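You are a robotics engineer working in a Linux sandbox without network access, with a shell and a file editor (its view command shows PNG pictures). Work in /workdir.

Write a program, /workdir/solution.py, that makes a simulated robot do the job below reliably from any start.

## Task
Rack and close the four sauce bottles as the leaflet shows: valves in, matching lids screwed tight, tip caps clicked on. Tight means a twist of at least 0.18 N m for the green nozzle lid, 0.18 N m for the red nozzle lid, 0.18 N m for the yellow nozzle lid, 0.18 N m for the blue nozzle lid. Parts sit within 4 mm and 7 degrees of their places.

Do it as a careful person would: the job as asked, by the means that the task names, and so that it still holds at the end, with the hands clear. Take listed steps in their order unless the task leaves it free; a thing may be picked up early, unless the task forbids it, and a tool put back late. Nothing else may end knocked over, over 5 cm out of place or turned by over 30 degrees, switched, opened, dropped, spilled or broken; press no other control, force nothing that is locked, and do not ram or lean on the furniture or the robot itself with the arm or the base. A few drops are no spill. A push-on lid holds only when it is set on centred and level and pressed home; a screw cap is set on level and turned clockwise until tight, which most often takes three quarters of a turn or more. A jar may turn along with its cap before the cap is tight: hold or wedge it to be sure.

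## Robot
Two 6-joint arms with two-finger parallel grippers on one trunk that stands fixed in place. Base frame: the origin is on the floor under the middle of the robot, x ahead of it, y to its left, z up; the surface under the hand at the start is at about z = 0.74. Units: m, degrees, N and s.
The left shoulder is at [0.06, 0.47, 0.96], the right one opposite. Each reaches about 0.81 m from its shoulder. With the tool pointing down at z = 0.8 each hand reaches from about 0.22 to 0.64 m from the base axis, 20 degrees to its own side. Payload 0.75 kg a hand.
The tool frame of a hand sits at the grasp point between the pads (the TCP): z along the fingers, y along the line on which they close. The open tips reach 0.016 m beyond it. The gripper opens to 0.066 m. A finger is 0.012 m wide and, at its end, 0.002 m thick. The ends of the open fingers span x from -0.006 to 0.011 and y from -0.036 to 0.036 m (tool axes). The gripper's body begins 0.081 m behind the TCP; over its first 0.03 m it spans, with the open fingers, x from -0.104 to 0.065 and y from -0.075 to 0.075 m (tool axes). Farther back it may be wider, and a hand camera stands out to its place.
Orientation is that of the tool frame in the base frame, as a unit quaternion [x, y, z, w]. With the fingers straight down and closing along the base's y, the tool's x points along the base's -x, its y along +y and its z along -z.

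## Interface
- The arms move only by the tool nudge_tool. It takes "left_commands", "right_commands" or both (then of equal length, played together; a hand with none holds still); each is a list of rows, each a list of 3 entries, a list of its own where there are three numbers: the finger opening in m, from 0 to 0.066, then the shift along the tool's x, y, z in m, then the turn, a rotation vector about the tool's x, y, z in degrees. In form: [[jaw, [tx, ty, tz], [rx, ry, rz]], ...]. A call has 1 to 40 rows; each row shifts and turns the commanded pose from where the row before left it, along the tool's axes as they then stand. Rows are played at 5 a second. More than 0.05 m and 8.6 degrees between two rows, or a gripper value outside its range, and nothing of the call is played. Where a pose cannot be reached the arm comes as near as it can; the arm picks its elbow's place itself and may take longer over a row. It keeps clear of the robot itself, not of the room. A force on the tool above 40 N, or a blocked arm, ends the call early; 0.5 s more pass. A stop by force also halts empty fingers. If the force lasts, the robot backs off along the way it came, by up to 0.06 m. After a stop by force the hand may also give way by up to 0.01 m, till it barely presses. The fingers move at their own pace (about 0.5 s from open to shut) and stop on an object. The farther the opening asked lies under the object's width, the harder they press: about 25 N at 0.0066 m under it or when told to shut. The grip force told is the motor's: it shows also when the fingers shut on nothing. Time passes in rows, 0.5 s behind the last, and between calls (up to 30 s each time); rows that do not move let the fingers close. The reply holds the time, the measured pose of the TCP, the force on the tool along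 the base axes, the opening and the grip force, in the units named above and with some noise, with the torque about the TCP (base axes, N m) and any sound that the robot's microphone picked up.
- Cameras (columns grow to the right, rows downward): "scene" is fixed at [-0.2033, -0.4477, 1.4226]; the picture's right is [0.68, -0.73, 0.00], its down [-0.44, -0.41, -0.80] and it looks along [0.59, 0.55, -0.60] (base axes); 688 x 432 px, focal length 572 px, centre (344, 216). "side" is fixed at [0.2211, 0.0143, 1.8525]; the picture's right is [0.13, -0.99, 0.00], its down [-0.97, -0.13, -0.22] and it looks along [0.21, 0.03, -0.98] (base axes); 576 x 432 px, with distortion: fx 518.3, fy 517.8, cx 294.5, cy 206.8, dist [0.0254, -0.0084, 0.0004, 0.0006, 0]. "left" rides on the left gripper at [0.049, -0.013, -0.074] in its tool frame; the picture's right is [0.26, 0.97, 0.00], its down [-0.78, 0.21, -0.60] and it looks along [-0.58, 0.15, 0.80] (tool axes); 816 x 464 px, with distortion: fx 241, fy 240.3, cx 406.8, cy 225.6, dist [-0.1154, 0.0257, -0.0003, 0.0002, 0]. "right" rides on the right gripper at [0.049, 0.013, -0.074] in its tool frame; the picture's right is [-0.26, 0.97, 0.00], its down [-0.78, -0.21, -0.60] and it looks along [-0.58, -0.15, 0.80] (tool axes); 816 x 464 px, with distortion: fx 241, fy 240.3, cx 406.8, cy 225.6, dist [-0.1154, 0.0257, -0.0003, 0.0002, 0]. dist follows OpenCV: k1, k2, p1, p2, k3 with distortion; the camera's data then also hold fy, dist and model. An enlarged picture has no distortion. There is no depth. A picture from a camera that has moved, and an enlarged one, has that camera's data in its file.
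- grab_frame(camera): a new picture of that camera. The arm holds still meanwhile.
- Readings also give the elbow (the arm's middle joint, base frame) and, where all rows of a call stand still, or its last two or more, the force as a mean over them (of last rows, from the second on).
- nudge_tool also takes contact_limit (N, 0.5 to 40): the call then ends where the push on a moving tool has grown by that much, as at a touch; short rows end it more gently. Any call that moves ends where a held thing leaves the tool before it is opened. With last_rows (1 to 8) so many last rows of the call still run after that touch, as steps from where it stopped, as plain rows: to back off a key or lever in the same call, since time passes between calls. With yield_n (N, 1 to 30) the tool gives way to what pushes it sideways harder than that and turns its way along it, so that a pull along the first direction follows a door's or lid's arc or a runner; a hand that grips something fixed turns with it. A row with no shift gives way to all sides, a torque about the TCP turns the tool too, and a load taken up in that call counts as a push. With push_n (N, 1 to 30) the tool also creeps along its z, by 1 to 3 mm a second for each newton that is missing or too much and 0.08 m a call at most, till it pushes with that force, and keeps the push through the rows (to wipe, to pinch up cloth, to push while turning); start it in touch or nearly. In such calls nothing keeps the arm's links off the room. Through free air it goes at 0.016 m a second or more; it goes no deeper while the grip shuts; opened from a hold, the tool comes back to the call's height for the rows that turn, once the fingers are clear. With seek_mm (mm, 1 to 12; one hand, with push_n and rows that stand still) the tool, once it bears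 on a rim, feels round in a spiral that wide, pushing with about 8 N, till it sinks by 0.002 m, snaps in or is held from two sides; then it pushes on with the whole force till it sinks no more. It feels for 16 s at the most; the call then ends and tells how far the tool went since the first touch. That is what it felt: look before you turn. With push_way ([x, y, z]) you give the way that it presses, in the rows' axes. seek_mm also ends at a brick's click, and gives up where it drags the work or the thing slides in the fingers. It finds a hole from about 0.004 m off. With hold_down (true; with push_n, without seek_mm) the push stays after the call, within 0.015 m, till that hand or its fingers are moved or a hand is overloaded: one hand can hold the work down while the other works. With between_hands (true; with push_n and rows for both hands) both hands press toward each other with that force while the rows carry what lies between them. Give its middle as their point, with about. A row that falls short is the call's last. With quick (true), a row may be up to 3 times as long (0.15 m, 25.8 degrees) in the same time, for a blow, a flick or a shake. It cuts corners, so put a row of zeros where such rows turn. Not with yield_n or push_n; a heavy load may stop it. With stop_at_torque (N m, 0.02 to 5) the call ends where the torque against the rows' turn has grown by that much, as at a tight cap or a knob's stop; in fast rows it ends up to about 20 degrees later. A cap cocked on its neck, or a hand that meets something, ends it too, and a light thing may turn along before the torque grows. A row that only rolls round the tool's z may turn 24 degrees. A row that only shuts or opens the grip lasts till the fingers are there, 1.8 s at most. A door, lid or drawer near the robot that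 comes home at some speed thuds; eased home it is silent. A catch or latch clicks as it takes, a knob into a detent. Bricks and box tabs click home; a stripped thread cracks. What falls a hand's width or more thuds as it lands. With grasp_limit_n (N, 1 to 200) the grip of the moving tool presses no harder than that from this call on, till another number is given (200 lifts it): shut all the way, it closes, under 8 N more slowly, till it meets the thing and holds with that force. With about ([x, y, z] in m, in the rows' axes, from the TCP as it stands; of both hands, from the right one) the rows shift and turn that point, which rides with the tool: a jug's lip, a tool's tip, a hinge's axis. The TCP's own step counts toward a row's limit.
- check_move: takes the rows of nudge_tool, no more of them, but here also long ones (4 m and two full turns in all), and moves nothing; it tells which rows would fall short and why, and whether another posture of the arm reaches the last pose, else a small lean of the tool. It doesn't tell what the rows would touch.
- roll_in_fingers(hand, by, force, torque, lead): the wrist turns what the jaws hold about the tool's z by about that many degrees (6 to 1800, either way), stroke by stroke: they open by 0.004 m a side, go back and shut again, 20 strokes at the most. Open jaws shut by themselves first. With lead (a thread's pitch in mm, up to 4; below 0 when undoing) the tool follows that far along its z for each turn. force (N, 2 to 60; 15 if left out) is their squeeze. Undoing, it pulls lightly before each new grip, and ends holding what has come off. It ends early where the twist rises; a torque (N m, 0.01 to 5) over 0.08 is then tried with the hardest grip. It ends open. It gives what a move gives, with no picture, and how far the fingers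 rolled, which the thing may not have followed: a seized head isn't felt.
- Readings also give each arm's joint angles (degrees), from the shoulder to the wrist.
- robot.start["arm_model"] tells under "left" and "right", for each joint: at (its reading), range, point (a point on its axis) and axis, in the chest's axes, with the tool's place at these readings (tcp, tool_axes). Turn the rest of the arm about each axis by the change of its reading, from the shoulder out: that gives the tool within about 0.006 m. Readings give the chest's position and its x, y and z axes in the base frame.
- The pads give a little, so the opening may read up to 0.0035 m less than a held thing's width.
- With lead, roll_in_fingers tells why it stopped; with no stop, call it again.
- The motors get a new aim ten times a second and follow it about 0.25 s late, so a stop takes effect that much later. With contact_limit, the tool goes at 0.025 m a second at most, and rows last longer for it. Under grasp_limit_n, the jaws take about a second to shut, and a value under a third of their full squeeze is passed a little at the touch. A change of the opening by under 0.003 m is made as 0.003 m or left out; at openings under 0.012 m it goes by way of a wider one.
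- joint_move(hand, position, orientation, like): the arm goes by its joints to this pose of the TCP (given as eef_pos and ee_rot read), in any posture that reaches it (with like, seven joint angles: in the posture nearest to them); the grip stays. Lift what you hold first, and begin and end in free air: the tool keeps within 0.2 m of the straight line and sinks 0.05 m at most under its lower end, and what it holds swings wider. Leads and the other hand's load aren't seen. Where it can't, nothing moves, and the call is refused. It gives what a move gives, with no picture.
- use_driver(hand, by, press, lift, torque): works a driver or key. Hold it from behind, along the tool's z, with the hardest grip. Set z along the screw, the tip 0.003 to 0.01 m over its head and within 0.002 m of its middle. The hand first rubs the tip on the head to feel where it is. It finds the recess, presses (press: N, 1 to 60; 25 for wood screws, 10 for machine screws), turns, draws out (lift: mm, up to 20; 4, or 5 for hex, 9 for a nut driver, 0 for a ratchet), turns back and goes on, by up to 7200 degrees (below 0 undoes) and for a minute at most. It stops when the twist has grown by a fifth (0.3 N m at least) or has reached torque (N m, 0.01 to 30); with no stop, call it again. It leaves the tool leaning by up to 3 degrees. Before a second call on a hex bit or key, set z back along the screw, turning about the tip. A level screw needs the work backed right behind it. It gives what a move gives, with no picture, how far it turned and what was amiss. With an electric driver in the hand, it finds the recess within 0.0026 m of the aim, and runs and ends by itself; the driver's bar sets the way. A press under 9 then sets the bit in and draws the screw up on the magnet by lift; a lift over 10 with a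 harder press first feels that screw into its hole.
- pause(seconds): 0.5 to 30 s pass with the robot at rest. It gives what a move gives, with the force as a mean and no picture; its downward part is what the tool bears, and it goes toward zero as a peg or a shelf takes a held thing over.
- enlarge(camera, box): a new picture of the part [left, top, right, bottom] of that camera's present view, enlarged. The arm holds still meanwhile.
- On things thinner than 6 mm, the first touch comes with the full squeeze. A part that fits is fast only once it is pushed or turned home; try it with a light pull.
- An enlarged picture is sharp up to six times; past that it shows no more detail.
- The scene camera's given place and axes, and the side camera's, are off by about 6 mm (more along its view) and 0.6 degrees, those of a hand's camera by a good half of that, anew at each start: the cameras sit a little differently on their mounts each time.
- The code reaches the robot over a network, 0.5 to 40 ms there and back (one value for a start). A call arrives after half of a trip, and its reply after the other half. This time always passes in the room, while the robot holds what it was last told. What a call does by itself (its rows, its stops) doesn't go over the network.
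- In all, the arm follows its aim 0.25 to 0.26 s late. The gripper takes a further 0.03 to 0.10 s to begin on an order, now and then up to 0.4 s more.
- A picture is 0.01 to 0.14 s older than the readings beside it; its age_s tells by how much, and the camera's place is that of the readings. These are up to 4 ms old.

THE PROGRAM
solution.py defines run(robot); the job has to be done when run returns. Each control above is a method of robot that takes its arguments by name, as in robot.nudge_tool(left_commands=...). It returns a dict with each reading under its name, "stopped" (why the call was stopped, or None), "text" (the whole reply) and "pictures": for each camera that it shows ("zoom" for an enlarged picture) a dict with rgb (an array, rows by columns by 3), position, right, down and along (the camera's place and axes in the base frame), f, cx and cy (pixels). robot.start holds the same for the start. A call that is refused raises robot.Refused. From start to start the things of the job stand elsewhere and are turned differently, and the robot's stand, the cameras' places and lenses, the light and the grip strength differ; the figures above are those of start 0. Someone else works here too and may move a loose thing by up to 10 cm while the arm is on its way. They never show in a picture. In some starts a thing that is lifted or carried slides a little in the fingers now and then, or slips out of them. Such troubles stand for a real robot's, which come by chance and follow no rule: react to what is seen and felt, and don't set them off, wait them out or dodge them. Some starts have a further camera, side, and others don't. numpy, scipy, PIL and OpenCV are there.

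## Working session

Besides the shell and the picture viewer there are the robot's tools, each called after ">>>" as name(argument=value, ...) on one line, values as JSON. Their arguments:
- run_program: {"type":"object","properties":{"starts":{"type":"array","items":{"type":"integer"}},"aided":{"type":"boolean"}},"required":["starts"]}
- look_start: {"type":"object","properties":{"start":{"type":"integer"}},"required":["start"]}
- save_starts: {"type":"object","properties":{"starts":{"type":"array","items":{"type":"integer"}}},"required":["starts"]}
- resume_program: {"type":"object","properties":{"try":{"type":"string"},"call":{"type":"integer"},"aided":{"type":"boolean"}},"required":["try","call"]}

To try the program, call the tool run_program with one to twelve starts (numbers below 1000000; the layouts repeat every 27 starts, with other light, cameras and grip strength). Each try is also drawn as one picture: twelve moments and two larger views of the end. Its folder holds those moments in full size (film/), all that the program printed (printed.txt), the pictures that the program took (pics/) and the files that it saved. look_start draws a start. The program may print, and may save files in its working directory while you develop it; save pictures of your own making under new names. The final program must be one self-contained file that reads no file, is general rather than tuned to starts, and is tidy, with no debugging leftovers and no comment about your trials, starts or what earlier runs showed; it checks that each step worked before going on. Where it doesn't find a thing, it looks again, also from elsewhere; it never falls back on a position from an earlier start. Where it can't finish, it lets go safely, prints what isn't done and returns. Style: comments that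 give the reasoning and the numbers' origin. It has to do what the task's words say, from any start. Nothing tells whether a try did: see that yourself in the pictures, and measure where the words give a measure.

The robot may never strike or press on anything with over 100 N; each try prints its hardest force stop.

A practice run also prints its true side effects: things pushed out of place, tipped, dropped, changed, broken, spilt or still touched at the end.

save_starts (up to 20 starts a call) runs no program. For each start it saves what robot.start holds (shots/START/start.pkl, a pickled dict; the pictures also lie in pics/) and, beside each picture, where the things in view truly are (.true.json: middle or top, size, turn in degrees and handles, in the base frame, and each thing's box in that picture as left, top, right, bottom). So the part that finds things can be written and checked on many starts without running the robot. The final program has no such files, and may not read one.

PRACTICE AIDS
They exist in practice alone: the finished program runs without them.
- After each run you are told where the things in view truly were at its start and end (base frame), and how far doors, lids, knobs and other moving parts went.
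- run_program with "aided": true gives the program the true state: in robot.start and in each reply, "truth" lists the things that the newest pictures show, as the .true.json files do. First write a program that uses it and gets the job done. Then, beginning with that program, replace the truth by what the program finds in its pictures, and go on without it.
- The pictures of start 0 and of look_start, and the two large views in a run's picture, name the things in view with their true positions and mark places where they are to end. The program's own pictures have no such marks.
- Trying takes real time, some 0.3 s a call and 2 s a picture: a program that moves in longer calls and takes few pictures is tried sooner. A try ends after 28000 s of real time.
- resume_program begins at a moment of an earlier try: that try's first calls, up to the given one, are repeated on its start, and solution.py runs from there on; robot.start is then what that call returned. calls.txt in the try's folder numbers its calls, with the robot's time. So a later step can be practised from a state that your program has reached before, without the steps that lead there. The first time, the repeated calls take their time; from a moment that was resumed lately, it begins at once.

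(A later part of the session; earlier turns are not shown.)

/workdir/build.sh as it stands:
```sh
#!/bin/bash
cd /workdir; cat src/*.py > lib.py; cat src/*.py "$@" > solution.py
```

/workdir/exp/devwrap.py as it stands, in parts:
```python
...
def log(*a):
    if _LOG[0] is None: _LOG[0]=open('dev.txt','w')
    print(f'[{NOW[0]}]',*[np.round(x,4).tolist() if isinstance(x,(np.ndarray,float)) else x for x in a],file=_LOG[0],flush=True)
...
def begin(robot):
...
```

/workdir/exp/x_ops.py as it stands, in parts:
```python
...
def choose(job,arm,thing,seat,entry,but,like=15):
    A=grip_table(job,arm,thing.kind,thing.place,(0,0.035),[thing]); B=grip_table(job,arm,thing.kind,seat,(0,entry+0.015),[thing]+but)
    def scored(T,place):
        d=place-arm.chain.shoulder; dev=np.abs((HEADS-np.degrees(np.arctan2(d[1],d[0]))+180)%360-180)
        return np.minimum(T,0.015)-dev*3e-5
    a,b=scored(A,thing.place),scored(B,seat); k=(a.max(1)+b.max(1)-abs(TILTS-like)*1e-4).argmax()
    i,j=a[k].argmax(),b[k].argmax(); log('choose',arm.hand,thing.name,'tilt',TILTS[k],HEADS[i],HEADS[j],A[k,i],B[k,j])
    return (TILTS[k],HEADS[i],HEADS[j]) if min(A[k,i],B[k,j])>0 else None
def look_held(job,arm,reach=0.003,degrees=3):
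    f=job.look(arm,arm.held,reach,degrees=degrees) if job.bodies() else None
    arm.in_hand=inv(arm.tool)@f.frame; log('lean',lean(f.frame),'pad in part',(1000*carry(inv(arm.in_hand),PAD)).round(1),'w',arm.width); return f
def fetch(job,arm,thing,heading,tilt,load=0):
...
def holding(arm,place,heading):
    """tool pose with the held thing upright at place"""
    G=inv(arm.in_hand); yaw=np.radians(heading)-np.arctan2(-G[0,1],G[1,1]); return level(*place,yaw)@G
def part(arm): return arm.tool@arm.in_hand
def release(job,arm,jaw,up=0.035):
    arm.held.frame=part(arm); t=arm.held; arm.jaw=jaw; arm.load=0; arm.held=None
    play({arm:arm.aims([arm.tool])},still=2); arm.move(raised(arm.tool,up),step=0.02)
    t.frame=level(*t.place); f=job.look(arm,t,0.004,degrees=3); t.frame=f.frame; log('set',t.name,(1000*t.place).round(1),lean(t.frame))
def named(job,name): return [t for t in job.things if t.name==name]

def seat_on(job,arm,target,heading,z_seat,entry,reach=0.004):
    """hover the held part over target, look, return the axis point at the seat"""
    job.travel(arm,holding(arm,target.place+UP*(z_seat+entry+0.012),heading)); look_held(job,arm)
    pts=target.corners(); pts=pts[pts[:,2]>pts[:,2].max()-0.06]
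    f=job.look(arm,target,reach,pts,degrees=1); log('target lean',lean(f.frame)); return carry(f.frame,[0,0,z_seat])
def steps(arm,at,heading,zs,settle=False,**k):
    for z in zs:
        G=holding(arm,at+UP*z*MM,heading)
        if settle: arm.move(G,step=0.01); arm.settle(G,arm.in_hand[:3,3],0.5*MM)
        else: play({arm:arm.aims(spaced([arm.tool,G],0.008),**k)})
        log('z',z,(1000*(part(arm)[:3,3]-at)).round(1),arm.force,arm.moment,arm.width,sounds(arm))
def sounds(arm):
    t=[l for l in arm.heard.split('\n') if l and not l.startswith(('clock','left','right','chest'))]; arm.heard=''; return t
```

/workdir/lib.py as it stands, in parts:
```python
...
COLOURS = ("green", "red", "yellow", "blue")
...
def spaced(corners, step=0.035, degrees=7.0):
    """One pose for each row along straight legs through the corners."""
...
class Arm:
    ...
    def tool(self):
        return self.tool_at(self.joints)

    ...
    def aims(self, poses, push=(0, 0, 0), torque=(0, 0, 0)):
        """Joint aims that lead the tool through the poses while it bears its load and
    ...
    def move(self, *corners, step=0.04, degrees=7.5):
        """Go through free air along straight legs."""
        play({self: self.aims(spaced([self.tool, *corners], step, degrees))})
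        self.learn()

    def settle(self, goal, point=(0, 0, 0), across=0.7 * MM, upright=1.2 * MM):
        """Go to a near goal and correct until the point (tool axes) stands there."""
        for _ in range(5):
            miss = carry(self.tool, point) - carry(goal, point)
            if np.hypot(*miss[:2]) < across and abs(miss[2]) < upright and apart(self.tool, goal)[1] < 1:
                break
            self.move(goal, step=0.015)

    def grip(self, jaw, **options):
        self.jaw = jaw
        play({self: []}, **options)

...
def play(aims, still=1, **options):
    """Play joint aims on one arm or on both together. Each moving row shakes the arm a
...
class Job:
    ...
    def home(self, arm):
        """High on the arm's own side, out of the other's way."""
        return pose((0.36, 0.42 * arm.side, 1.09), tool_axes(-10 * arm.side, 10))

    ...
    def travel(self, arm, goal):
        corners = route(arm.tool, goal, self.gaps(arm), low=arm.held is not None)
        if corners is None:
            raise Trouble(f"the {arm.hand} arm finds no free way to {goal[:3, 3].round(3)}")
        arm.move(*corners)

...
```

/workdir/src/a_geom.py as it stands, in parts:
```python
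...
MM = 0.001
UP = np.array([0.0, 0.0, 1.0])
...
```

```bash
cd /workdir && cat exp/devwrap.py exp/x_ops.py exp/e11.py exp/e12.py exp/e13.py dev.py replay.py
```

```text
# ======================= DEV ONLY =======================
import pickle as _pk, time as _tm, os as _os, traceback as _tb, sys as _sys, types as _ty, io as _io
class Logged:
    def __init__(s, robot, n0=0):
        s._r=robot; s.start=robot.start; s.Refused=robot.Refused; s.n=n0; s.t0=_tm.time(); s.truth=robot.start.get('truth')
        s.f=open('calls.pkl','wb'); s._dump('start',{},robot.start)
    def _dump(s,name,k,r):
        q=r if isinstance(r,str) else {**{a:b for a,b in r.items() if a!='pictures'},'pictures':{c:{a:b for a,b in v.items() if a!='rgb'} for c,v in r.get('pictures',{}).items()}}
        _pk.dump((s.n,name,k,q,_tm.time()-s.t0),s.f); s.f.flush()
    def __getattr__(s,name):
        if name.startswith('_'): raise AttributeError(name)
        def call(**k):
            s.n+=1
            try: r=getattr(s._r,name)(**k)
            except s._r.Refused as e: s._dump(name,k,str(e)); raise
            s._dump(name,k,r); NOW[0]=s.n
            if r.get('truth'): s.truth=r['truth']
            return r
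        return call
_LOG=[None]; NOW=[0]
def log(*a):
    if _LOG[0] is None: _LOG[0]=open('dev.txt','w')
    print(f'[{NOW[0]}]',*[np.round(x,4).tolist() if isinstance(x,(np.ndarray,float)) else x for x in a],file=_LOG[0],flush=True)
_NAMED={}
def _named():
    G=globals(); N={k:v for k,v in G.items() if isinstance(v,type) and v.__module__==__name__ or type(v).__name__ in('Round','Slab','Block','Wires')}
    N.update({('BODIES',k):v for k,v in BODIES.items()}); N.update({('FINGERS',k):v[1] for k,v in enumerate(FINGERS)}); return N
def _mk(c): return c.__new__(c)
class _P(_pk.Pickler):
    def __init__(s,f,robot): super().__init__(f); s.ids={id(v):k for k,v in _named().items()}; s.ids[id(robot)]='robot'; s.ids[id(_mk)]='_mk'
    def persistent_id(s,o): return s.ids.get(id(o))
    def reducer_override(s,o):
        if isinstance(o,View):
            d={k:v for k,v in o.__dict__.items() if k not in('smooth','hsv','rgb','cache')}; d['rgb']=o.rgb.astype(np.uint8); return _mk,(View,),d
        return NotImplemented
class _U(_pk.Unpickler):
    def __init__(s,f,robot): super().__init__(f); s.N=_named(); s.N['robot']=robot; s.N['_mk']=_mk
    def persistent_load(s,k): return s.N[k]
def _setstate(s,d): s.__dict__.update(d); s.rgb=s.rgb.astype(np.float32); s.smooth=cv2.GaussianBlur(s.rgb,(0,0),0.8)
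def save_job(job,tag):
    with open(f'job_{tag}_{job.robot.n}.pkl','wb') as f: _P(f,job.robot).dump(job)
    log('checkpoint',tag)
def load_job(path,robot=None):
    View.__setstate__=_setstate
    try: return _U(open(path,'rb'),robot).load()
    finally: del View.__setstate__
def shot(view,thing,fit,blockers):
    img=cv2.convertScaleAbs(view.rgb[:,:,::-1],alpha=1.25); P,T=visible_edges(view,fit.frame,thing.bodies,blockers,7)
    if len(P):
        for u,v in view.project(carry(fit.frame,P)): cv2.circle(img,(int(u*16),int(v*16)),16,(255,0,255) if thing.colour=='yellow' or thing.kind=='valve' else (0,255,255),-1,cv2.LINE_AA,4)
    cv2.putText(img,f'{NOW[0]} {thing.name} {fit.share:.2f}',(8,26),0,0.9,(255,255,0),2)
    _os.makedirs('fit',exist_ok=True); cv2.imwrite(f'fit/{NOW[0]:04d}_{thing.kind}.jpg',img)
def resume(robot):
    """the job of the newest checkpoint whose arms stand as they do now"""
    import glob
    for f in sorted(glob.glob('/workdir/runs/*/job_*.pkl'),reverse=True):
        try: key=_pk.load(open(f.replace('.pkl','.key'),'rb'))
        except Exception: continue
        if abs(key[0]-robot.start['clock'])<0.25 and np.abs(np.array(key[1])-np.r_[robot.start['left_eef_pos'],robot.start['right_eef_pos']]).max()<0.002:
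            R=Logged(robot,int(f.split('_')[-1][:-4])); NOW[0]=R.n; job=load_job(f,R); log('resumed',f)
            for a in job.arms: a.read(robot.start)
            return job
    return None
def checkpoint(job,tag):
    r=job.robot.pause(seconds=0.5)
    for a in job.arms: a.read(r)
    save_job(job,tag); _pk.dump((r['clock'],np.r_[r['left_eef_pos'],r['right_eef_pos']]),open(f'job_{tag}_{job.robot.n}.key','wb'))
def state(arm,tag=''):
    log(tag,arm.hand,'tool',(arm.tool[:3,3]*1000).round(1),'F',arm.force,'M',arm.moment,'w',round(arm.width*1000,1),'sq',arm.squeeze,'lead',np.degrees(arm.aim-arm.joints).round(2))
def begin(robot):
    job=resume(robot) if robot.start['clock']>1 else None
    global JOB; JOB=job
    if job: return job
    JOB=job=Job(Logged(robot))
    for arm in job.arms: arm.anchor()
    play({arm:arm.aims(spaced([arm.tool,pose(UP*max(0,1.05-arm.tool[2,3]))@arm.tool,job.home(arm)],0.04,7.5)) for arm in job.arms})
    job.find_rack()
    for arm in job.arms: job.look_around(arm)
    job.survey(); job.views=[]; job.sightings=[]; checkpoint(job,'survey')
    return job
GRIP={'bottle':(0.126,0.062),'valve':(0.019,0.032),'lid':(0.0095,0.066),'cap':(0.012,0.034)}
HEADS=np.arange(-180,180,10); TILTS=np.arange(0,56,5)
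def grip_table(job,arm,kind,place,heights,but):
    h,jaw=GRIP[kind]; O=job.bodies(but)+FURNITURE[1:]
    P=np.array([[[raised(grip_pose(place+UP*h,a,t),z) for z in heights] for a in HEADS] for t in TILTS])
    return clearance(arm,P,jaw,O,spare=0.007).reshape(P.shape[:3]).min(2)
def choose(job,arm,thing,seat,entry,but,like=15):
    A=grip_table(job,arm,thing.kind,thing.place,(0,0.035),[thing]); B=grip_table(job,arm,thing.kind,seat,(0,entry+0.015),[thing]+but)
    def scored(T,place):
        d=place-arm.chain.shoulder; dev=np.abs((HEADS-np.degrees(np.arctan2(d[1],d[0]))+180)%360-180)
        return np.minimum(T,0.015)-dev*3e-5
    a,b=scored(A,thing.place),scored(B,seat); k=(a.max(1)+b.max(1)-abs(TILTS-like)*1e-4).argmax()
    i,j=a[k].argmax(),b[k].argmax(); log('choose',arm.hand,thing.name,'tilt',TILTS[k],HEADS[i],HEADS[j],A[k,i],B[k,j])
    return (TILTS[k],HEADS[i],HEADS[j]) if min(A[k,i],B[k,j])>0 else None
def look_held(job,arm,reach=0.003,degrees=3):
    f=job.look(arm,arm.held,reach,degrees=degrees) if job.bodies() else None
    arm.in_hand=inv(arm.tool)@f.frame; log('lean',lean(f.frame),'pad in part',(1000*carry(inv(arm.in_hand),PAD)).round(1),'w',arm.width); return f
def fetch(job,arm,thing,heading,tilt,load=0):
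    h,jaw=GRIP[thing.kind]; arm.jaw=jaw
    job.travel(arm,raised(grip_pose(thing.place+UP*h,heading,tilt),0.035))
    f=job.look(arm,thing); thing.frame=level(*f.frame[:3,3]); G=grip_pose(thing.place+UP*h,heading,tilt)
    arm.move(raised(G,0.02),G,step=0.015); arm.settle(G,PAD); log('miss',1000*(carry(arm.tool,PAD)-carry(G,PAD))); 
    f=job.look(arm,thing,0.002); thing.frame=level(*f.frame[:3,3]); state(arm,'open')
    arm.grip(0.0,still=2); state(arm,'shut'); arm.held=thing; arm.in_hand=inv(arm.tool)@thing.frame
    look_held(job,arm); arm.load=load
    arm.move(raised(arm.tool,0.035),step=0.015); state(arm,'lifted'); look_held(job,arm)
def holding(arm,place,heading):
    """tool pose with the held thing upright at place"""
    G=inv(arm.in_hand); yaw=np.radians(heading)-np.arctan2(-G[0,1],G[1,1]); return level(*place,yaw)@G
def part(arm): return arm.tool@arm.in_hand
def release(job,arm,jaw,up=0.035):
    arm.held.frame=part(arm); t=arm.held; arm.jaw=jaw; arm.load=0; arm.held=None
    play({arm:arm.aims([arm.tool])},still=2); arm.move(raised(arm.tool,up),step=0.02)
    t.frame=level(*t.place); f=job.look(arm,t,0.004,degrees=3); t.frame=f.frame; log('set',t.name,(1000*t.place).round(1),lean(t.frame))
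def named(job,name): return [t for t in job.things if t.name==name]

def seat_on(job,arm,target,heading,z_seat,entry,reach=0.004):
    """hover the held part over target, look, return the axis point at the seat"""
    job.travel(arm,holding(arm,target.place+UP*(z_seat+entry+0.012),heading)); look_held(job,arm)
    pts=target.corners(); pts=pts[pts[:,2]>pts[:,2].max()-0.06]
    f=job.look(arm,target,reach,pts,degrees=1); log('target lean',lean(f.frame)); return carry(f.frame,[0,0,z_seat])
def steps(arm,at,heading,zs,settle=False,**k):
    for z in zs:
        G=holding(arm,at+UP*z*MM,heading)
        if settle: arm.move(G,step=0.01); arm.settle(G,arm.in_hand[:3,3],0.5*MM)
        else: play({arm:arm.aims(spaced([arm.tool,G],0.008),**k)})
        log('z',z,(1000*(part(arm)[:3,3]-at)).round(1),arm.force,arm.moment,arm.width,sounds(arm))
def sounds(arm):
    t=[l for l in arm.heard.split('\n') if l and not l.startswith(('clock','left','right','chest'))]; arm.heard=''; return t
def plate_step(job):
    plate,rack=job.plate,job.rack
    seat=rack.frame@pose((0,0,BASE.height+0.0425)); over=raised(seat,0.026)
    grips={}
    for arm in job.arms:
        lifted=plate.frame.copy(); lifted[2,3]=over[2,3]
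        path=np.concatenate([along(plate.frame,lifted),along(lifted,over),along(over,seat)])
        O=job.bodies([plate,rack]); best=[]
        for tilt in range(0,51,5):
            G=grip_pose(np.array([0,arm.side*0.164,0.008]),-90*arm.side,tilt)
            g=clearance(arm,path@G,0.05,O).min(); best.append((min(g,0.02)-abs(tilt-25)*1e-4,tilt,G,g))
        _,tilt,grips[arm],g=max(best,key=lambda b:b[0]); log(arm.hand,'tilt',tilt,g)
    for arm in job.arms:
        arm.jaw=0.052; job.travel(arm,raised(plate.frame@grips[arm],0.035))
    frames={}
    def end(arm,frame): return carry(frame,[(x,arm.side*y,z) for x in(-.036,.036) for y in(.10,.18) for z in(0,.01)])
    for arm in job.arms:
        frames[arm]=job.look(arm,plate,0.005,end(arm,plate.frame)).frame
    for h in (0.012,0):
        play({arm:arm.aims(spaced([arm.tool,raised(frames[arm]@grips[arm],h)],0.012)) for arm in job.arms})
    for arm in job.arms:
        arm.settle(frames[arm]@grips[arm],PAD); state(arm,'at plate'); log('miss',1000*(carry(arm.tool,PAD)-carry(frames[arm]@grips[arm],PAD)))
    for arm in job.arms: arm.jaw=0.0
    play({arm:[] for arm in job.arms},still=2)
    hand={arm:inv(arm.tool)@frames[arm] for arm in job.arms}
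    for arm in job.arms: state(arm,'shut'); arm.load=0.6
    def carry_to(*frames_,step=0.02):
        now={arm:arm.tool@hand[arm] for arm in job.arms}; mid=between(*now.values(),0.5)
        P=spaced([mid,*frames_],step,3)
        play({arm:arm.aims([p@inv(hand[arm]) for p in P]) for arm in job.arms})
    def look_hand():
        for arm in job.arms:
            plate.frame=arm.tool@hand[arm]; f=job.look(arm,plate,0.003,end(arm,plate.frame),degrees=2); hand[arm]=inv(arm.tool)@f.frame; state(arm,'held')
    lifted=plate.frame.copy(); lifted[2,3]=over[2,3]
    carry_to(lifted); look_hand()
    carry_to(pose((-0.03,0,0))@over); look_hand()
    pins={}
    for arm in job.arms:
        plate.frame=arm.tool@hand[arm]
        f=job.look(arm,rack,0.003,carry(rack.frame,[(x,arm.side*y,z) for x in(-.03,.03) for y in(.14,.18) for z in(0,.07)]))
        pins[arm]=carry(f.frame,[0,arm.side*0.162,BASE.height+0.0425])
    def goal(arm,h):
        hole=carry(hand[arm],[0,arm.side*0.162,0]); G=seat@inv(hand[arm]); G[:3,3]+=pins[arm]+UP*h-carry(G,hole); return G,hole
    for h in (0.026,0.022,0.022,0.014,0.006,0.0,-0.004):
        play({arm:arm.aims(spaced([arm.tool,goal(arm,h)[0]],0.01)) for arm in job.arms})
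        for arm in job.arms:
            arm.learn() if h>0.02 else 0
            log(h,arm.hand,(1000*(carry(arm.tool,goal(arm,h)[1])-pins[arm])).round(1),arm.force,arm.width)
    for arm in job.arms: arm.jaw=0.05; arm.load=0
    play({arm:arm.aims([arm.tool]) for arm in job.arms},still=2)
    play({arm:arm.aims(spaced([arm.tool,raised(arm.tool,0.04)],0.02)) for arm in job.arms})
    plate.frame=seat
    for arm in job.arms: job.look(arm,plate,0.004,end(arm,seat),degrees=1)
    for arm in job.arms: job.travel(arm,job.home(arm))
def run(robot):
    try:
        job=begin(robot); plate_step(job); checkpoint(job,'plate')
    except Exception: print(_tb.format_exc())
def bottle_step(job,k):
    b=named(job,COLOURS[k]+' bottle')[0]; seat=carry(job.rack.frame,[0,SLOTS[k],BASE.height]); arm=job.arms[0]
    c=choose(job,arm,b,seat,0.0525,[job.rack])
    if c is None: return
    tilt,h0,h1=c; fetch(job,arm,b,h0,tilt,2.0)
    over=holding(arm,seat+UP*0.068,h1); back=unit(over[:3,0]*[1,1,0])
    job.travel(arm,pose(back*0.0)@over); look_held(job,arm)
    f=job.look(arm,job.plate,0.003,carry(job.plate.frame,[(x,SLOTS[k]+y,0.01) for x in(-.036,.036) for y in(-.1,.1)])); hole=carry(f.frame,[0,SLOTS[k],0.01]); log('hole',1000*(hole-seat))
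    offs=[(0,0)]+[(1.4*np.cos(a),1.4*np.sin(a)) for a in np.arange(6)*np.pi/3]+[(2.6*np.cos(a),2.6*np.sin(a)) for a in np.arange(12)*np.pi/6]
    for o in offs:
        at=hole+np.r_[o,0]*MM; foot=arm.in_hand[:3,3]
        arm.move(holding(arm,at+UP*0.004,h1),step=0.01); arm.settle(holding(arm,at+UP*0.004,h1),foot); p0=part(arm)[:3,3]-hole
        play({arm:arm.aims(spaced([arm.tool,holding(arm,at-UP*0.006,h1)],0.005))})
        p=part(arm)[:3,3]-hole; log('peck',np.round(o,1),(1000*p0).round(1),(1000*p).round(1),arm.force)
        if p[2]<-0.0035: break
    else: raise Trouble('no hole')
    at=hole+p*[1,1,0]
    for z in (-0.03,-0.05,-0.0525,-0.056):
        play({arm:arm.aims(spaced([arm.tool,holding(arm,at+UP*z,h1)],0.012))}); log(z,(1000*(part(arm)[:3,3]-hole)).round(1),arm.force)
    release(job,arm,0.06); log('off seat',1000*(b.place-seat)); job.travel(arm,job.home(arm))
def valve_step(job,k):
    b=named(job,COLOURS[k]+' bottle')[0]; seat=b.place+UP*0.1251
    for arm in job.arms:
        for v in named(job,'valve'):
            if v.place[2]>0.8: continue
            c=choose(job,arm,v,seat,0.009,[b],like=25)
            if c is None: continue
            tilt,h0,h1=c; fetch(job,arm,v,h0,tilt)
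            at=seat_on(job,arm,b,h1,0.1251,0.009)
            steps(arm,at,h1,[13],True); steps(arm,at,h1,[7,3,0,-3,-6,-10,-14,-18,0])
            release(job,arm,0.032); log('off seat',1000*(v.place-at)); job.travel(arm,job.home(arm)); return
def run(robot):
    try:
        job=begin(robot)
        for k in range(4): bottle_step(job,k)
        for k in range(4):
            if named(job,COLOURS[k]+' bottle')[0].place[2]>0.745: valve_step(job,k)
        checkpoint(job,'valves')
    except Exception: print(_tb.format_exc())
import json,glob,pickle,cv2,numpy as np
from mont import mont
np.set_printoptions(suppress=True,precision=4,linewidth=170)
def loadpic(f):
    c=json.load(open(f.replace('.png','.json')))
    c={k:(np.array(v,float) if isinstance(v,list) else v) for k,v in c.items()}
    c['rgb']=cv2.imread(f)[:,:,::-1].copy(); return c
def truth(s):
    T={}
    for f in glob.glob(f'/workdir/shots/{s%27}/pics/*.true.json'):
        for t in json.load(open(f))['things']: T[(t['name'],tuple(t['centre']))]=t
    return list(T.values())
def ortho(c,z,x0,x1,y0,y1,res):
    import sys; sys.path.insert(0,'/workdir/exp'); from base import project
    X,Y=np.meshgrid(np.arange(x1,x0,-res),np.arange(y1,y0,-res),indexing='ij')
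    uv=project(c,np.stack([X.ravel(),Y.ravel(),np.full(X.size,z)],1)).astype(np.float32).reshape(*X.shape,2)
    return cv2.remap(c['rgb'][:,:,::-1].copy(),uv[...,0],uv[...,1],cv2.INTER_LINEAR)
from lib import *
def draw(view,frame,bodies,blockers=(),img=None,col=(0,255,255),gain=1.3):
    if img is None: img=cv2.convertScaleAbs(view.rgb[:,:,::-1],alpha=gain)
    P,T=visible_edges(view,frame,bodies,blockers,5)
    if len(P):
      for u,v in view.project(carry(frame,P)): cv2.circle(img,(int(u*16),int(v*16)),10,col,-1,cv2.LINE_AA,4)
    return img
SHAPES={'bottle':BOTTLE,'valve':VALVE,'lid':LID,'cap':CAP}
def true_bodies(s):
    return [(SHAPES[t['name'].split()[-1]],level(*t['centre'][:2])) for t in truth(s) if 'plate' not in t['name']]
RACKS=pickle.load(open('/workdir/racks.pkl','rb'))
def rack_bodies(F): return [(BASE,F)]+[(POST,F@pose((0,y,BASE.height))) for y in POSTS]
def true_scene(s,rack=None):
    x,y,a=RACKS[s%27]; F=level(x,y,yaw=np.radians(a)) if rack is None else rack
    pl=[t for t in truth(s) if 'plate' in t['name']][0]
    B=true_bodies(s)+rack_bodies(F)+[(PLATE,level(*pl['centre'][:2],yaw=np.radians(pl['yaw']+90)))]
    M=[(c,carry(F,[-0.05,y,0.008]),0.066*0.018*0.8) for c,y in zip(COLOURS,SLOTS)]
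    for t in truth(s):
        n=t['name'].split(); c=t['centre']
        if n[-1]=='valve': M.append(('orange',np.array([*c[:2],0.75]),0.0012))
        if n[-1]=='lid': M.append((n[0],np.array([*c[:2],0.757]),0.0023))
        if n[-1]=='cap': M.append((n[0],np.array([*c[:2],0.75]),0.0003))
    return B,M
GRID=np.array([(x,y,0.74) for x in np.arange(0.3,0.65,0.015) for y in np.arange(-0.3,0.4,0.015)])
exec(open('/workdir/exp/devwrap.py').read().replace("v.__module__==__name__","v.__module__=='lib'"))
def log(*a): print(*[np.round(x,4).tolist() if isinstance(x,(np.ndarray,float)) else x for x in a])
def jobof(run,tag,k=-1): return load_job(sorted(glob.glob(f'/workdir/runs/{run}/job_{tag}_*.pkl'),key=lambda f:int(f.split('_')[-1][:-4]))[k])
def calls(run):
    f=open(f'/workdir/runs/{run}/calls.pkl','rb'); L=[]
    while True:
        try: L.append(pickle.load(f))
        except EOFError: return L
def tile(imgs,cols,scale,out):
    h,w=imgs[0].shape[:2]; imgs=[cv2.resize(i,(int(w*scale),int(h*scale)),interpolation=cv2.INTER_AREA) for i in imgs]
    while len(imgs)%cols: imgs.append(np.zeros_like(imgs[0]))
    cv2.imwrite(out,np.vstack([np.hstack(imgs[i:i+cols]) for i in range(0,len(imgs),cols)]))
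def overlay(v,things,gain=1.2):
    img=cv2.convertScaleAbs(v.rgb[:,:,::-1],alpha=gain)
    for t in things: draw(v,t.frame,t.bodies,bodies_of(things,[t]),img)
    return img
def true_things(s):
    T=[]
    for t in truth(s):
        n=t['name'].split(); k=n[-1]
        if k=='plate': T.append(Thing(k,level(*t['centre'][:2],yaw=np.radians(t['yaw']+90))))
        else: T.append(Thing(k,level(*t['centre'][:2]),{'mint':'green','mustard':'yellow','aioli':'blue','drip':'orange'}.get(n[0],n[0])))
    return T

import lib; lib.log=log
"""python3 replay.py RUN : runs solution.py against the logged replies of RUN (in /tmp/replay); import and call go(run) for post-mortems"""
import sys,os,pickle,glob,cv2,numpy as np,runpy,shutil
class Refused(Exception): pass
class End(BaseException): pass
class Replay:
    Refused=Refused
    def __init__(s,run):
        s.dir=f'/workdir/runs/{run}'; f=open(s.dir+'/calls.pkl','rb'); s.L=[]
        while True:
            try: s.L.append(pickle.load(f))
            except EOFError: break
        s.i=0; s.files=sorted(glob.glob(s.dir+'/pics/*.png'),key=lambda f:int(os.path.basename(f).split('_')[0])); s.start=s.L[0][3]
        for c,p in s.start['pictures'].items():
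            g=[f for f in s.files if f.endswith(f'000_{c}.png')]
            if g: p['rgb']=cv2.imread(g[0])[:,:,::-1].copy()
        s.files=[f for f in s.files if not os.path.basename(f).startswith('000_')]
        n=sum(len(c[3]['pictures']) for c in s.L[1:] if not isinstance(c[3],str)); s.files=s.files[len(s.files)-n:]
    def __getattr__(s,name):
        if name.startswith('_'): raise AttributeError(name)
        def call(**k):
            s.i+=1
            if s.i>=len(s.L) or s.L[s.i][1]!=name: raise End(f'replay diverged at {s.i}: {name}')
            r=s.L[s.i][3]
            if isinstance(r,str): raise Refused(r)
            for c,p in r['pictures'].items(): p['rgb']=cv2.imread(s.files.pop(0))[:,:,::-1].copy()
            return r
        return call
def go(run,src='/workdir/solution.py'):
    shutil.rmtree('/tmp/replay',ignore_errors=True); os.makedirs('/tmp/replay'); os.chdir('/tmp/replay')
    G={'__name__':'sol'}; exec(compile(open(src).read(),src,'exec'),G)
    try: G['run'](Replay(run))
    except End as e: print(e)
    os.chdir('/workdir'); return G
if __name__=='__main__': go(*sys.argv[1:])
```

>>> resume_program(try="013_start1", call=72)

```text
start 1: the program ran to its end; ended at 434 s after 239 calls; force stops 0; side effects: none; picture: runs/017_start1/film.png
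truly, at the start (base frame, m): black bottle plate middle [0.338, 0.052, 0.745], turned -90.0 degrees; mint sauce bottle middle [0.488, 0.364, 0.807], turned -161.0 degrees; drip valve middle [0.371, 0.283, 0.751], turned -92.0 degrees; red wine jus bottle middle [0.236, 0.098, 0.807], turned -56.0 degrees; drip valve middle [0.379, 0.36, 0.751], turned -144.0 degrees; mustard bottle middle [0.619, 0.333, 0.807], turned -135.0 degrees; drip valve middle [0.491, -0.298, 0.751], turned -51.0 degrees; aioli bottle middle [0.236, 0.431, 0.807], turned -91.0 degrees; drip valve middle [0.254, -0.326, 0.751], turned -179.0 degrees; green nozzle lid middle [0.685, -0.261, 0.767], turned -124.0 degrees; green tip cap middle [0.224, -0.157, 0.75], turned -104.0 degrees; red nozzle lid middle [0.421, -0.198, 0.767], turned -116.0 degrees; red tip cap middle [0.268, -0.087, 0.75], turned -58.0 degrees; yellow nozzle lid middle [0.384, -0.281, 0.767], turned -67.0 degrees; yellow tip cap middle [0.275, -0.214, 0.75], turned -12.0 degrees; blue nozzle lid middle [0.514, -0.216, 0.767], turned 0.0 degrees
truly, at the end (base frame, m): black bottle plate middle [0.464, 0.034, 0.797], turned -90.0 degrees; mint sauce bottle middle [0.464, 0.142, 0.817], turned 171.0 degrees; drip valve middle [0.464, 0.142, 0.886], turned -51.0 degrees; red wine jus bottle middle [0.464, 0.07, 0.817], turned -36.0 degrees; drip valve middle [0.464, 0.07, 0.886], turned -114.0 degrees; mustard bottle middle [0.464, -0.003, 0.817], turned -174.0 degrees; drip valve middle [0.464, -0.003, 0.886], turned -19.0 degrees; aioli bottle middle [0.463, -0.074, 0.817], turned -31.0 degrees; drip valve middle [0.463, -0.075, 0.886], turned 101.0 degrees; green nozzle lid middle [0.685, -0.261, 0.767], turned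 -124.0 degrees; green tip cap middle [0.224, -0.157, 0.75], turned -104.0 degrees; red nozzle lid middle [0.421, -0.198, 0.767], turned -116.0 degrees; red tip cap middle [0.268, -0.087, 0.75], turned -58.0 degrees; yellow nozzle lid middle [0.384, -0.281, 0.767], turned -67.0 degrees; yellow tip cap middle [0.275, -0.214, 0.75], turned -12.0 degrees; blue nozzle lid middle [0.514, -0.216, 0.767], turned 0.0 degrees
```

```bash
cd /workdir && cut -c1-220 runs/017_start1/dev.txt | sed -n '/valve/,$p' | head -90; cat runs/017_start1/printed.txt | tail -5
```

```text
[184] choose left valve tilt 25 -80 -40 0.04 0.0352
[186] look left valve 0.74 603 [-0.8, -0.4, 0.3, -0.1, 0.2, 0.0]
[191] miss [0.4638, -0.2189, 0.326]
[192] look left valve 0.76 684 [0.2, -0.1, -0.3, -0.1, 0.2, -0.0]
[192] open left tool [371.8, 287.1, 771.3] F [3.7, -0.4, -1.5] M [-0.08, 0.18, -0.09] w 32.3 sq 0.0 lead [-0.17, -0.93, -0.04, -0.0, 0.09, 0.01]
[193] shut left tool [371.9, 287.0, 771.6] F [4.11, -0.9, -0.54] M [-0.11, 0.19, -0.17] w 12.7 sq 32.8 lead [-0.11, -0.87, -0.21, -0.82, 0.18, 0.89]
[194] look left valve 0.71 601 [0.4, 0.6, 0.2, -0.1, 0.4, -0.0]
[194] lean 0.3987 pad in part [0.1, -1.3, 19.6] w 0.0127
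[195] lifted left tool [371.1, 287.8, 805.6] F [0.0, -1.2, -7.1] M [0.03, -0.18, 0.16] w 12.7 sq 32.8 lead [0.01, -1.6, -0.63, -0.13, 0.21, 0.39]
[196] look left valve 0.65 537 [0.0, -0.1, -0.0, -0.1, -0.0, -0.0]
[196] lean 0.3361 pad in part [0.1, -1.3, 19.6] w 0.0127
[198] look left valve 0.66 548 [-0.0, 0.1, -0.0, 0.2, 0.0, 0.0]
[198] lean 0.0926 pad in part [0.2, -1.3, 19.7] w 0.0127
[199] look left green bottle 0.69 595 [-0.5, -0.2, -0.5, -0.1, 0.1, -0.0]
[199] target lean 0.255
[201] z 13 [0.1, -0.2, 13.4] [9.7, -8.2, -1.9] [0.16, 0.16, -0.01] 0.0127 []
[202] z 7 [-0.4, -0.1, 7.1] [1.2, -0.1, 4.8] [0.18, 0.16, -0.03] 0.0127 []
[203] z 3 [-0.8, -0.0, 3.2] [-3.2, 2.3, 2.5] [0.24, 0.15, -0.03] 0.0127 []
[204] z 0 [0.4, 0.5, 0.2] [-0.9, 0.1, 5.7] [0.11, 0.27, -0.04] 0.0127 []
[205] z -3 [2.0, -1.2, 0.2] [0.4, -1.0, 8.4] [-0.02, -0.05, -0.03] 0.0127 []
[206] z -6 [2.1, -1.4, 0.2] [-3.9, 3.9, 7.9] [-0.05, -0.13, 0.02] 0.0127 []
[207] z -10 [3.6, -3.4, 0.4] [-0.9, 0.1, 13.3] [0.24, 0.27, -0.02] 0.0127 []
[208] z -14 [4.1, -3.6, 0.3] [-4.3, 4.8, 15.5] [-0.23, -0.09, -0.03] 0.0127 []
[209] z -18 [4.6, -4.1, 0.3] [-5.8, 5.6, 21.5] [0.17, 0.39, 0.03] 0.0127 []
[210] z 0 [0.0, -1.0, 1.9] [-4.9, 3.0, -2.9] [-0.1, -0.26, -0.03] 0.0127 []
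[213] look left valve 0.74 485 [-0.6, 0.1, -1.4, -0.1, 0.2, 0.0]
[213] set valve [466.3, 146.2, 874.1] 0.2593
[213] off seat [-0.5314, -0.8838, 0.439]
[214] choose left valve tilt 25 -70 -40 0.04 0.0298
[216] look left valve 0.78 614 [-0.9, -0.0, -0.1, -0.1, 0.2, 0.0]
[222] miss [-0.8342, -0.7733, -0.1669]
[223] look left valve 0.83 743 [-0.2, -0.1, -0.2, -0.1, 0.2, -0.0]
[223] open left tool [378.3, 363.7, 770.4] F [4.9, 0.0, -3.7] M [-0.13, 0.11, -0.15] w 31.7 sq 0.1 lead [-0.34, -0.87, -0.18, -0.27, 0.26, 0.06]
[224] shut left tool [377.3, 364.6, 770.3] F [0.34, -0.27, -0.88] M [0.11, -0.13, 0.11] w 12.5 sq 33.0 lead [-0.25, -0.82, -0.16, 0.68, 0.11, -0.89]
[225] look left valve 0.73 600 [-1.9, 0.3, 0.2, -0.2, 1.2, -0.0]
[225] lean 1.0991 pad in part [0.0, -0.3, 18.4] w 0.0125
[226] lifted left tool [377.4, 364.7, 805.4] F [1.0, 0.6, -6.7] M [0.13, -0.15, 0.17] w 12.5 sq 33.0 lead [-0.07, -1.38, -0.44, 0.16, 0.05, -0.11]
[227] look left valve 0.64 515 [0.1, -0.1, -0.0, -0.1, -0.1, -0.0]
[227] lean 1.1728 pad in part [-0.0, -0.3, 18.5] w 0.0125
[229] look left valve 0.67 529 [-0.1, 0.1, -0.0, 0.1, 0.0, 0.0]
[229] lean 0.5049 pad in part [0.0, -0.4, 18.5] w 0.0125
[230] look left red bottle 0.66 579 [-0.8, -0.2, -0.5, -0.1, 0.0, -0.0]
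[230] target lean 0.2589
[231] z 13 [0.1, -0.4, 13.7] [4.8, -6.0, 1.7] [0.24, 0.1, -0.03] 0.0125 []
[232] z 7 [0.0, -1.0, 6.3] [1.7, -0.6, 4.3] [0.11, 0.18, 0.01] 0.0125 []
[233] z 3 [1.0, 0.4, 3.7] [5.8, -5.0, 0.6] [0.02, 0.1, 0.01] 0.0125 []
[234] z 0 [0.6, 0.2, -0.1] [-3.0, 3.1, 4.8] [-0.08, 0.04, 0.06] 0.0125 []
[235] z -3 [1.1, -0.7, 0.2] [-4.0, 3.1, 5.1] [0.24, 0.24, -0.02] 0.0125 []
[236] z -6 [2.3, -1.4, -0.2] [0.7, -0.6, 9.9] [0.0, 0.2, -0.03] 0.0125 []
[237] z -10 [2.9, -2.3, 0.1] [-0.7, 0.9, 15.1] [0.21, 0.37, 0.02] 0.0125 []
[238] z -14 [3.6, -2.7, 0.0] [-2.2, 2.1, 16.9] [0.05, 0.17, -0.04] 0.0125 []
[239] z -18 [4.5, -4.0, 0.2] [-8.1, 8.2, 17.6] [-0.1, -0.02, -0.07] 0.0125 []
[240] z 0 [1.1, -1.2, 2.7] [-3.4, 2.4, -1.3] [-0.08, -0.07, -0.01] 0.0125 []
[243] look left valve 0.72 482 [-1.4, 1.9, -2.4, -0.1, 0.3, 0.0]
[243] set valve [466.8, 74.9, 874.2] 0.3103
[243] off seat [-0.3156, 0.6446, 0.3184]
[244] choose left valve tilt 25 -60 -50 -1.0 0.0318
[244] choose left valve tilt 25 -80 -50 -1.0 0.0318
[244] choose right valve tilt 15 20 50 0.0394 0.0345
[246] look right valve 0.79 588 [-0.2, -0.5, 0.4, -0.0, 0.1, 0.0]
[252] miss [2.0102, 1.0829, 1.5691]
[253] look right valve 0.82 740 [-0.1, 0.2, 0.1, -0.1, 0.2, 0.0]
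[253] open right tool [498.8, -292.9, 772.9] F [-4.8, -2.1, -0.4] M [0.05, -0.24, 0.03] w 31.6 sq 0.0 lead [-0.06, -1.04, -0.35, 0.13, -0.34, -0.4]
[254] shut right tool [499.2, -292.9, 773.1] F [-3.26, -1.21, 0.53] M [-0.06, 0.02, 0.08] w 12.5 sq 32.8 lead [-0.02, -1.03, -0.35, 0.03, -0.21, -0.41]
[255] look right valve 0.81 660 [0.1, 0.6, 0.1, 1.1, 0.7, -0.0]
[255] lean 1.25 pad in part [2.2, 0.9, 20.8] w 0.0125
[256] lifted right tool [498.5, -292.6, 807.0] F [0.0, 0.8, -7.1] M [0.08, -0.15, 0.01] w 12.5 sq 33.0 lead [-0.01, -1.91, -0.75, -0.2, 0.27, 0.13]
[257] look right valve 0.8 657 [0.0, 0.0, -0.1, 0.0, -0.0, -0.0]
[257] lean 1.472 pad in part [2.1, 0.9, 20.8] w 0.0125
[259] look right valve 0.79 657 [-0.0, -0.4, -0.1, -0.9, -0.4, 0.0]
[259] lean 1.0286 pad in part [2.3, 0.9, 21.0] w 0.0124
[260] look right yellow bottle 0.74 639 [0.1, 0.2, 1.1, 0.3, -0.2, 0.0]
[260] target lean 0.1227
[266] z 13 [0.7, 0.6, 13.3] [6.7, 7.6, 3.6] [-0.1, 0.17, -0.05] 0.0124 []
[267] z 7 [-0.7, 0.2, 4.6] [9.6, 11.4, 1.7] [-0.22, 0.08, -0.01] 0.0124 []
[268] z 3 [-0.1, 0.3, 2.2] [-9.7, -10.2, -1.2] [0.22, -0.1, -0.01] 0.0124 []
[269] z 0 [-0.5, 0.2, -0.1] [14.7, 18.5, 1.5] [-0.18, 0.1, -0.02] 0.0124 []
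[270] z -3 [0.4, 0.5, -0.2] [3.4, 3.4, 2.5] [-0.15, 0.2, -0.01] 0.0124 []
[271] z -6 [0.9, 1.9, 0.0] [-10.9, -12.3, 3.8] [0.24, -0.11, -0.03] 0.0124 []
[272] z -10 [2.3, 3.0, 0.3] [0.1, -0.5, 11.4] [0.15, 0.01, 0.01] 0.0124 []
[273] z -14 [2.9, 3.7, 0.3] [3.4, 4.5, 14.6] [-0.07, 0.06, 0.0] 0.0124 []
[274] z -18 [3.8, 5.0, 0.2] [3.2, 3.3, 16.0] [-0.1, 0.01, -0.01] 0.0124 []
[275] z 0 [0.2, 0.6, 0.7] [-11.5, -13.1, -2.5] [0.19, -0.17, 0.0] 0.0124 []
[278] look right valve 0.75 590 [-0.3, -0.4, -0.8, -0.0, 0.2, -0.0]
[278] set valve [467.2, 1.6, 875.1] 0.1864
[278] off seat [-0.1273, 0.2207, -0.0224]
[279] choose left valve tilt 30 -80 -50 -1.0 0.0279
[279] choose right valve tilt 25 120 40 0.0241 0.0342
[281] look right valve 0.86 712 [0.1, -1.2, 0.8, -0.2, 0.1, 0.0]
[283] miss [0.4613, -0.1586, -0.2311]
```

View /workdir/runs/017_start1/film.png

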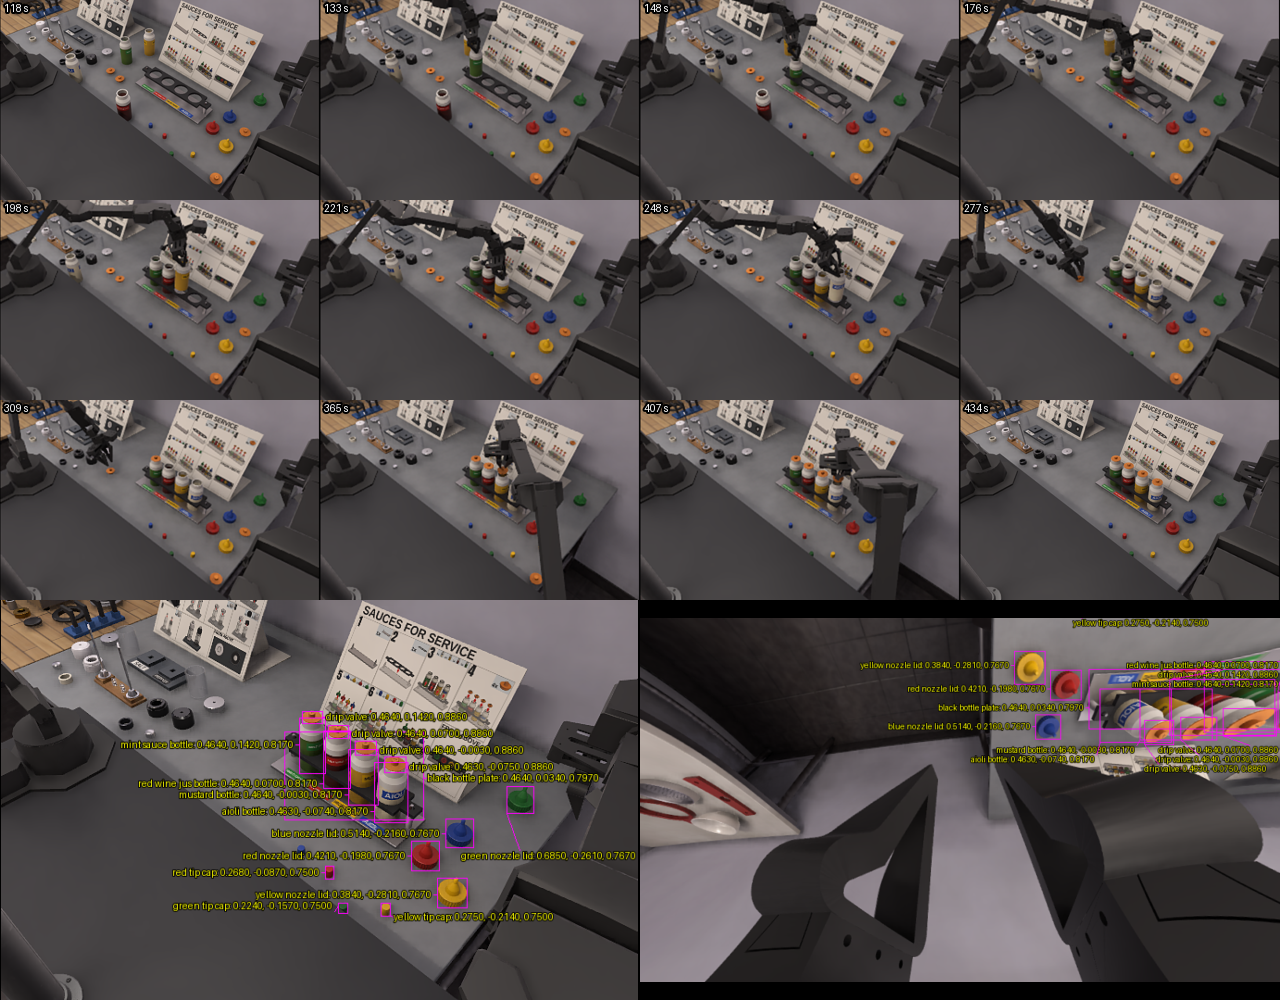

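```bash
cd /workdir && ls runs/017_start1/*.key
cat > exp/e14.py <<'E'
def true(job,*names):
    out=[]
    for t in job.robot.truth or []:
        if any(n in t['name'] for n in names): out.append((t['name'][:9],t['centre'],t['yaw']))
    return out
def heading_of(tool): return np.degrees(np.arctan2(-tool[0,1],tool[1,1]))
def lag(arm): return np.degrees(arm.aim-arm.joints).round(1)
def lid_step(job,k,arm,like=0,press=3,strokes=6,span=120):
    b=named(job,COLOURS[k]+' bottle')[0]; lid=named(job,COLOURS[k]+' lid')[0]; seat=b.place+UP*0.1205
    names=(['mint','jus','mustard','aioli'][k],COLOURS[k]+' nozzle')
    valves=[v for v in named(job,'valve') if np.linalg.norm((v.place-b.place)[:2])<0.01]
    tilt,h0,h1=choose(job,arm,lid,seat,0.018,[b]+valves,like=like); fetch(job,arm,lid,h0,tilt)
    h1+=span/2
    at=seat_on(job,arm,b,h1,0.1205,0.018)
    steps(arm,at,h1,[19],True)
    for z in [13,9,6,3,0,-3]:
        steps(arm,at,h1,[z]); log(true(job,*names))
        if part(arm)[2,3]-at[2]>z*MM+0.0025: break
    look_held(job,arm)
    for s in range(strokes):
        for h in np.arange(h1-20,h1-span-1,-20):
            p=at.copy(); p[2]=part(arm)[2,3]
            play({arm:arm.aims(spaced([arm.tool,holding(arm,p,h)],0.01,7),push=-UP*press)})
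            log('h',h,round(heading_of(arm.tool)-h,1),(1000*(part(arm)[:3,3]-at)).round(1),lag(arm),arm.force,arm.moment[2],arm.width,sounds(arm),true(job,*names))
            if heading_of(arm.tool)-h>3: break
        look_held(job,arm)
        if heading_of(arm.tool)-h>3: break
        p=at.copy(); p[2]=part(arm)[2,3]
        arm.jaw=0.062; play({arm:arm.aims([arm.tool])},still=2)
        arm.move(*[holding(arm,p,h) for h in (h1-span/2,h1)]); arm.settle(holding(arm,p,h1),arm.in_hand[:3,3])
        arm.grip(0.0,still=2); log('regrip',arm.width,(1000*(part(arm)[:3,3]-at)).round(1),true(job,*names))
    release(job,arm,0.064,0.05); log(true(job,*names)); job.travel(arm,job.home(arm))
def run(robot):
    try:
        job=begin(robot)
        lid_step(job,2,job.arms[1])
    except Exception: print(_tb.format_exc())
E
./build.sh exp/devwrap.py exp/x_ops.py exp/e14.py
```

```text
runs/017_start1/job_valves_311.key
```

```bash
cd /workdir && head -3 runs/017_start1/calls.txt; tail -3 runs/017_start1/calls.txt
```

```text
1 0.8 s joint_move
2 1.5 s joint_move
3 5.1 s nudge_tool
309 429.4 s enlarge
310 432.9 s nudge_tool
311 433.9 s pause
```

>>> resume_program(try="017_start1", call=311, aided=true)

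```text
start 1: the program ran to its end; ended at 446 s after 10 calls; force stops 0; side effects: sauces lid2 is still touched; picture: runs/018_start1/film.png
truly, at the start (base frame, m): black bottle plate middle [0.338, 0.052, 0.745], turned -90.0 degrees; mint sauce bottle middle [0.488, 0.364, 0.807], turned -161.0 degrees; drip valve middle [0.371, 0.283, 0.751], turned -92.0 degrees; red wine jus bottle middle [0.236, 0.098, 0.807], turned -56.0 degrees; drip valve middle [0.379, 0.36, 0.751], turned -144.0 degrees; mustard bottle middle [0.619, 0.333, 0.807], turned -135.0 degrees; drip valve middle [0.491, -0.298, 0.751], turned -51.0 degrees; aioli bottle middle [0.236, 0.431, 0.807], turned -91.0 degrees; drip valve middle [0.254, -0.326, 0.751], turned -179.0 degrees; green nozzle lid middle [0.685, -0.261, 0.767], turned -124.0 degrees; green tip cap middle [0.224, -0.157, 0.75], turned -104.0 degrees; red nozzle lid middle [0.421, -0.198, 0.767], turned -116.0 degrees; red tip cap middle [0.268, -0.087, 0.75], turned -58.0 degrees; yellow nozzle lid middle [0.384, -0.281, 0.767], turned -67.0 degrees; yellow tip cap middle [0.275, -0.214, 0.75], turned -12.0 degrees; blue nozzle lid middle [0.514, -0.216, 0.767], turned 0.0 degrees
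truly, at the end (base frame, m): black bottle plate middle [0.464, 0.034, 0.797], turned -90.0 degrees; mint sauce bottle middle [0.464, 0.142, 0.817], turned 171.0 degrees; drip valve middle [0.464, 0.142, 0.886], turned -51.0 degrees; red wine jus bottle middle [0.464, 0.07, 0.817], turned -36.0 degrees; drip valve middle [0.464, 0.07, 0.886], turned -114.0 degrees; mustard bottle middle [0.464, -0.003, 0.817], turned -175.0 degrees; drip valve middle [0.464, -0.003, 0.886], turned -21.0 degrees; aioli bottle middle [0.463, -0.074, 0.817], turned -31.0 degrees; drip valve middle [0.463, -0.074, 0.886], turned 101.0 degrees; green nozzle lid middle [0.685, -0.261, 0.767], turned -124.0 degrees; green tip cap middle [0.224, -0.157, 0.75], turned -104.0 degrees; red nozzle lid middle [0.421, -0.198, 0.767], turned -116.0 degrees; red tip cap middle [0.268, -0.087, 0.75], turned -58.0 degrees; yellow nozzle lid middle [0.382, -0.282, 0.802], turned -67.0 degrees; yellow tip cap middle [0.275, -0.214, 0.75], turned -12.0 degrees; blue nozzle lid middle [0.514, -0.216, 0.767], turned 0.0 degrees
Traceback (most recent call last):
  File "solution.py", line 1515, in run
    lid_step(job,2,job.arms[1])
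    ~~~~~~~~^^^^^^^^^^^^^^^^^^^
  File "solution.py", line 1493, in lid_step
    at=seat_on(job,arm,b,h1,0.1205,0.018)
  File "solution.py", line 1469, in seat_on
    job.travel(arm,holding(arm,target.place+UP*(z_seat+entry+0.012),heading)); look_held(job,arm)
    ~~~~~~~~~~^^^^^^^^^^^^^^^^^^^^^^^^^^^^^^^^^^^^^^^^^^^^^^^^^^^^^^^^^^^^^^^
  File "solution.py", line 1322, in travel
    raise Trouble(f"the {arm.hand} arm finds no free way to {goal[:3, 3].round(3)}")
<run_path>.Trouble: the right arm finds no free way to [0.467 0.002 0.921]
```

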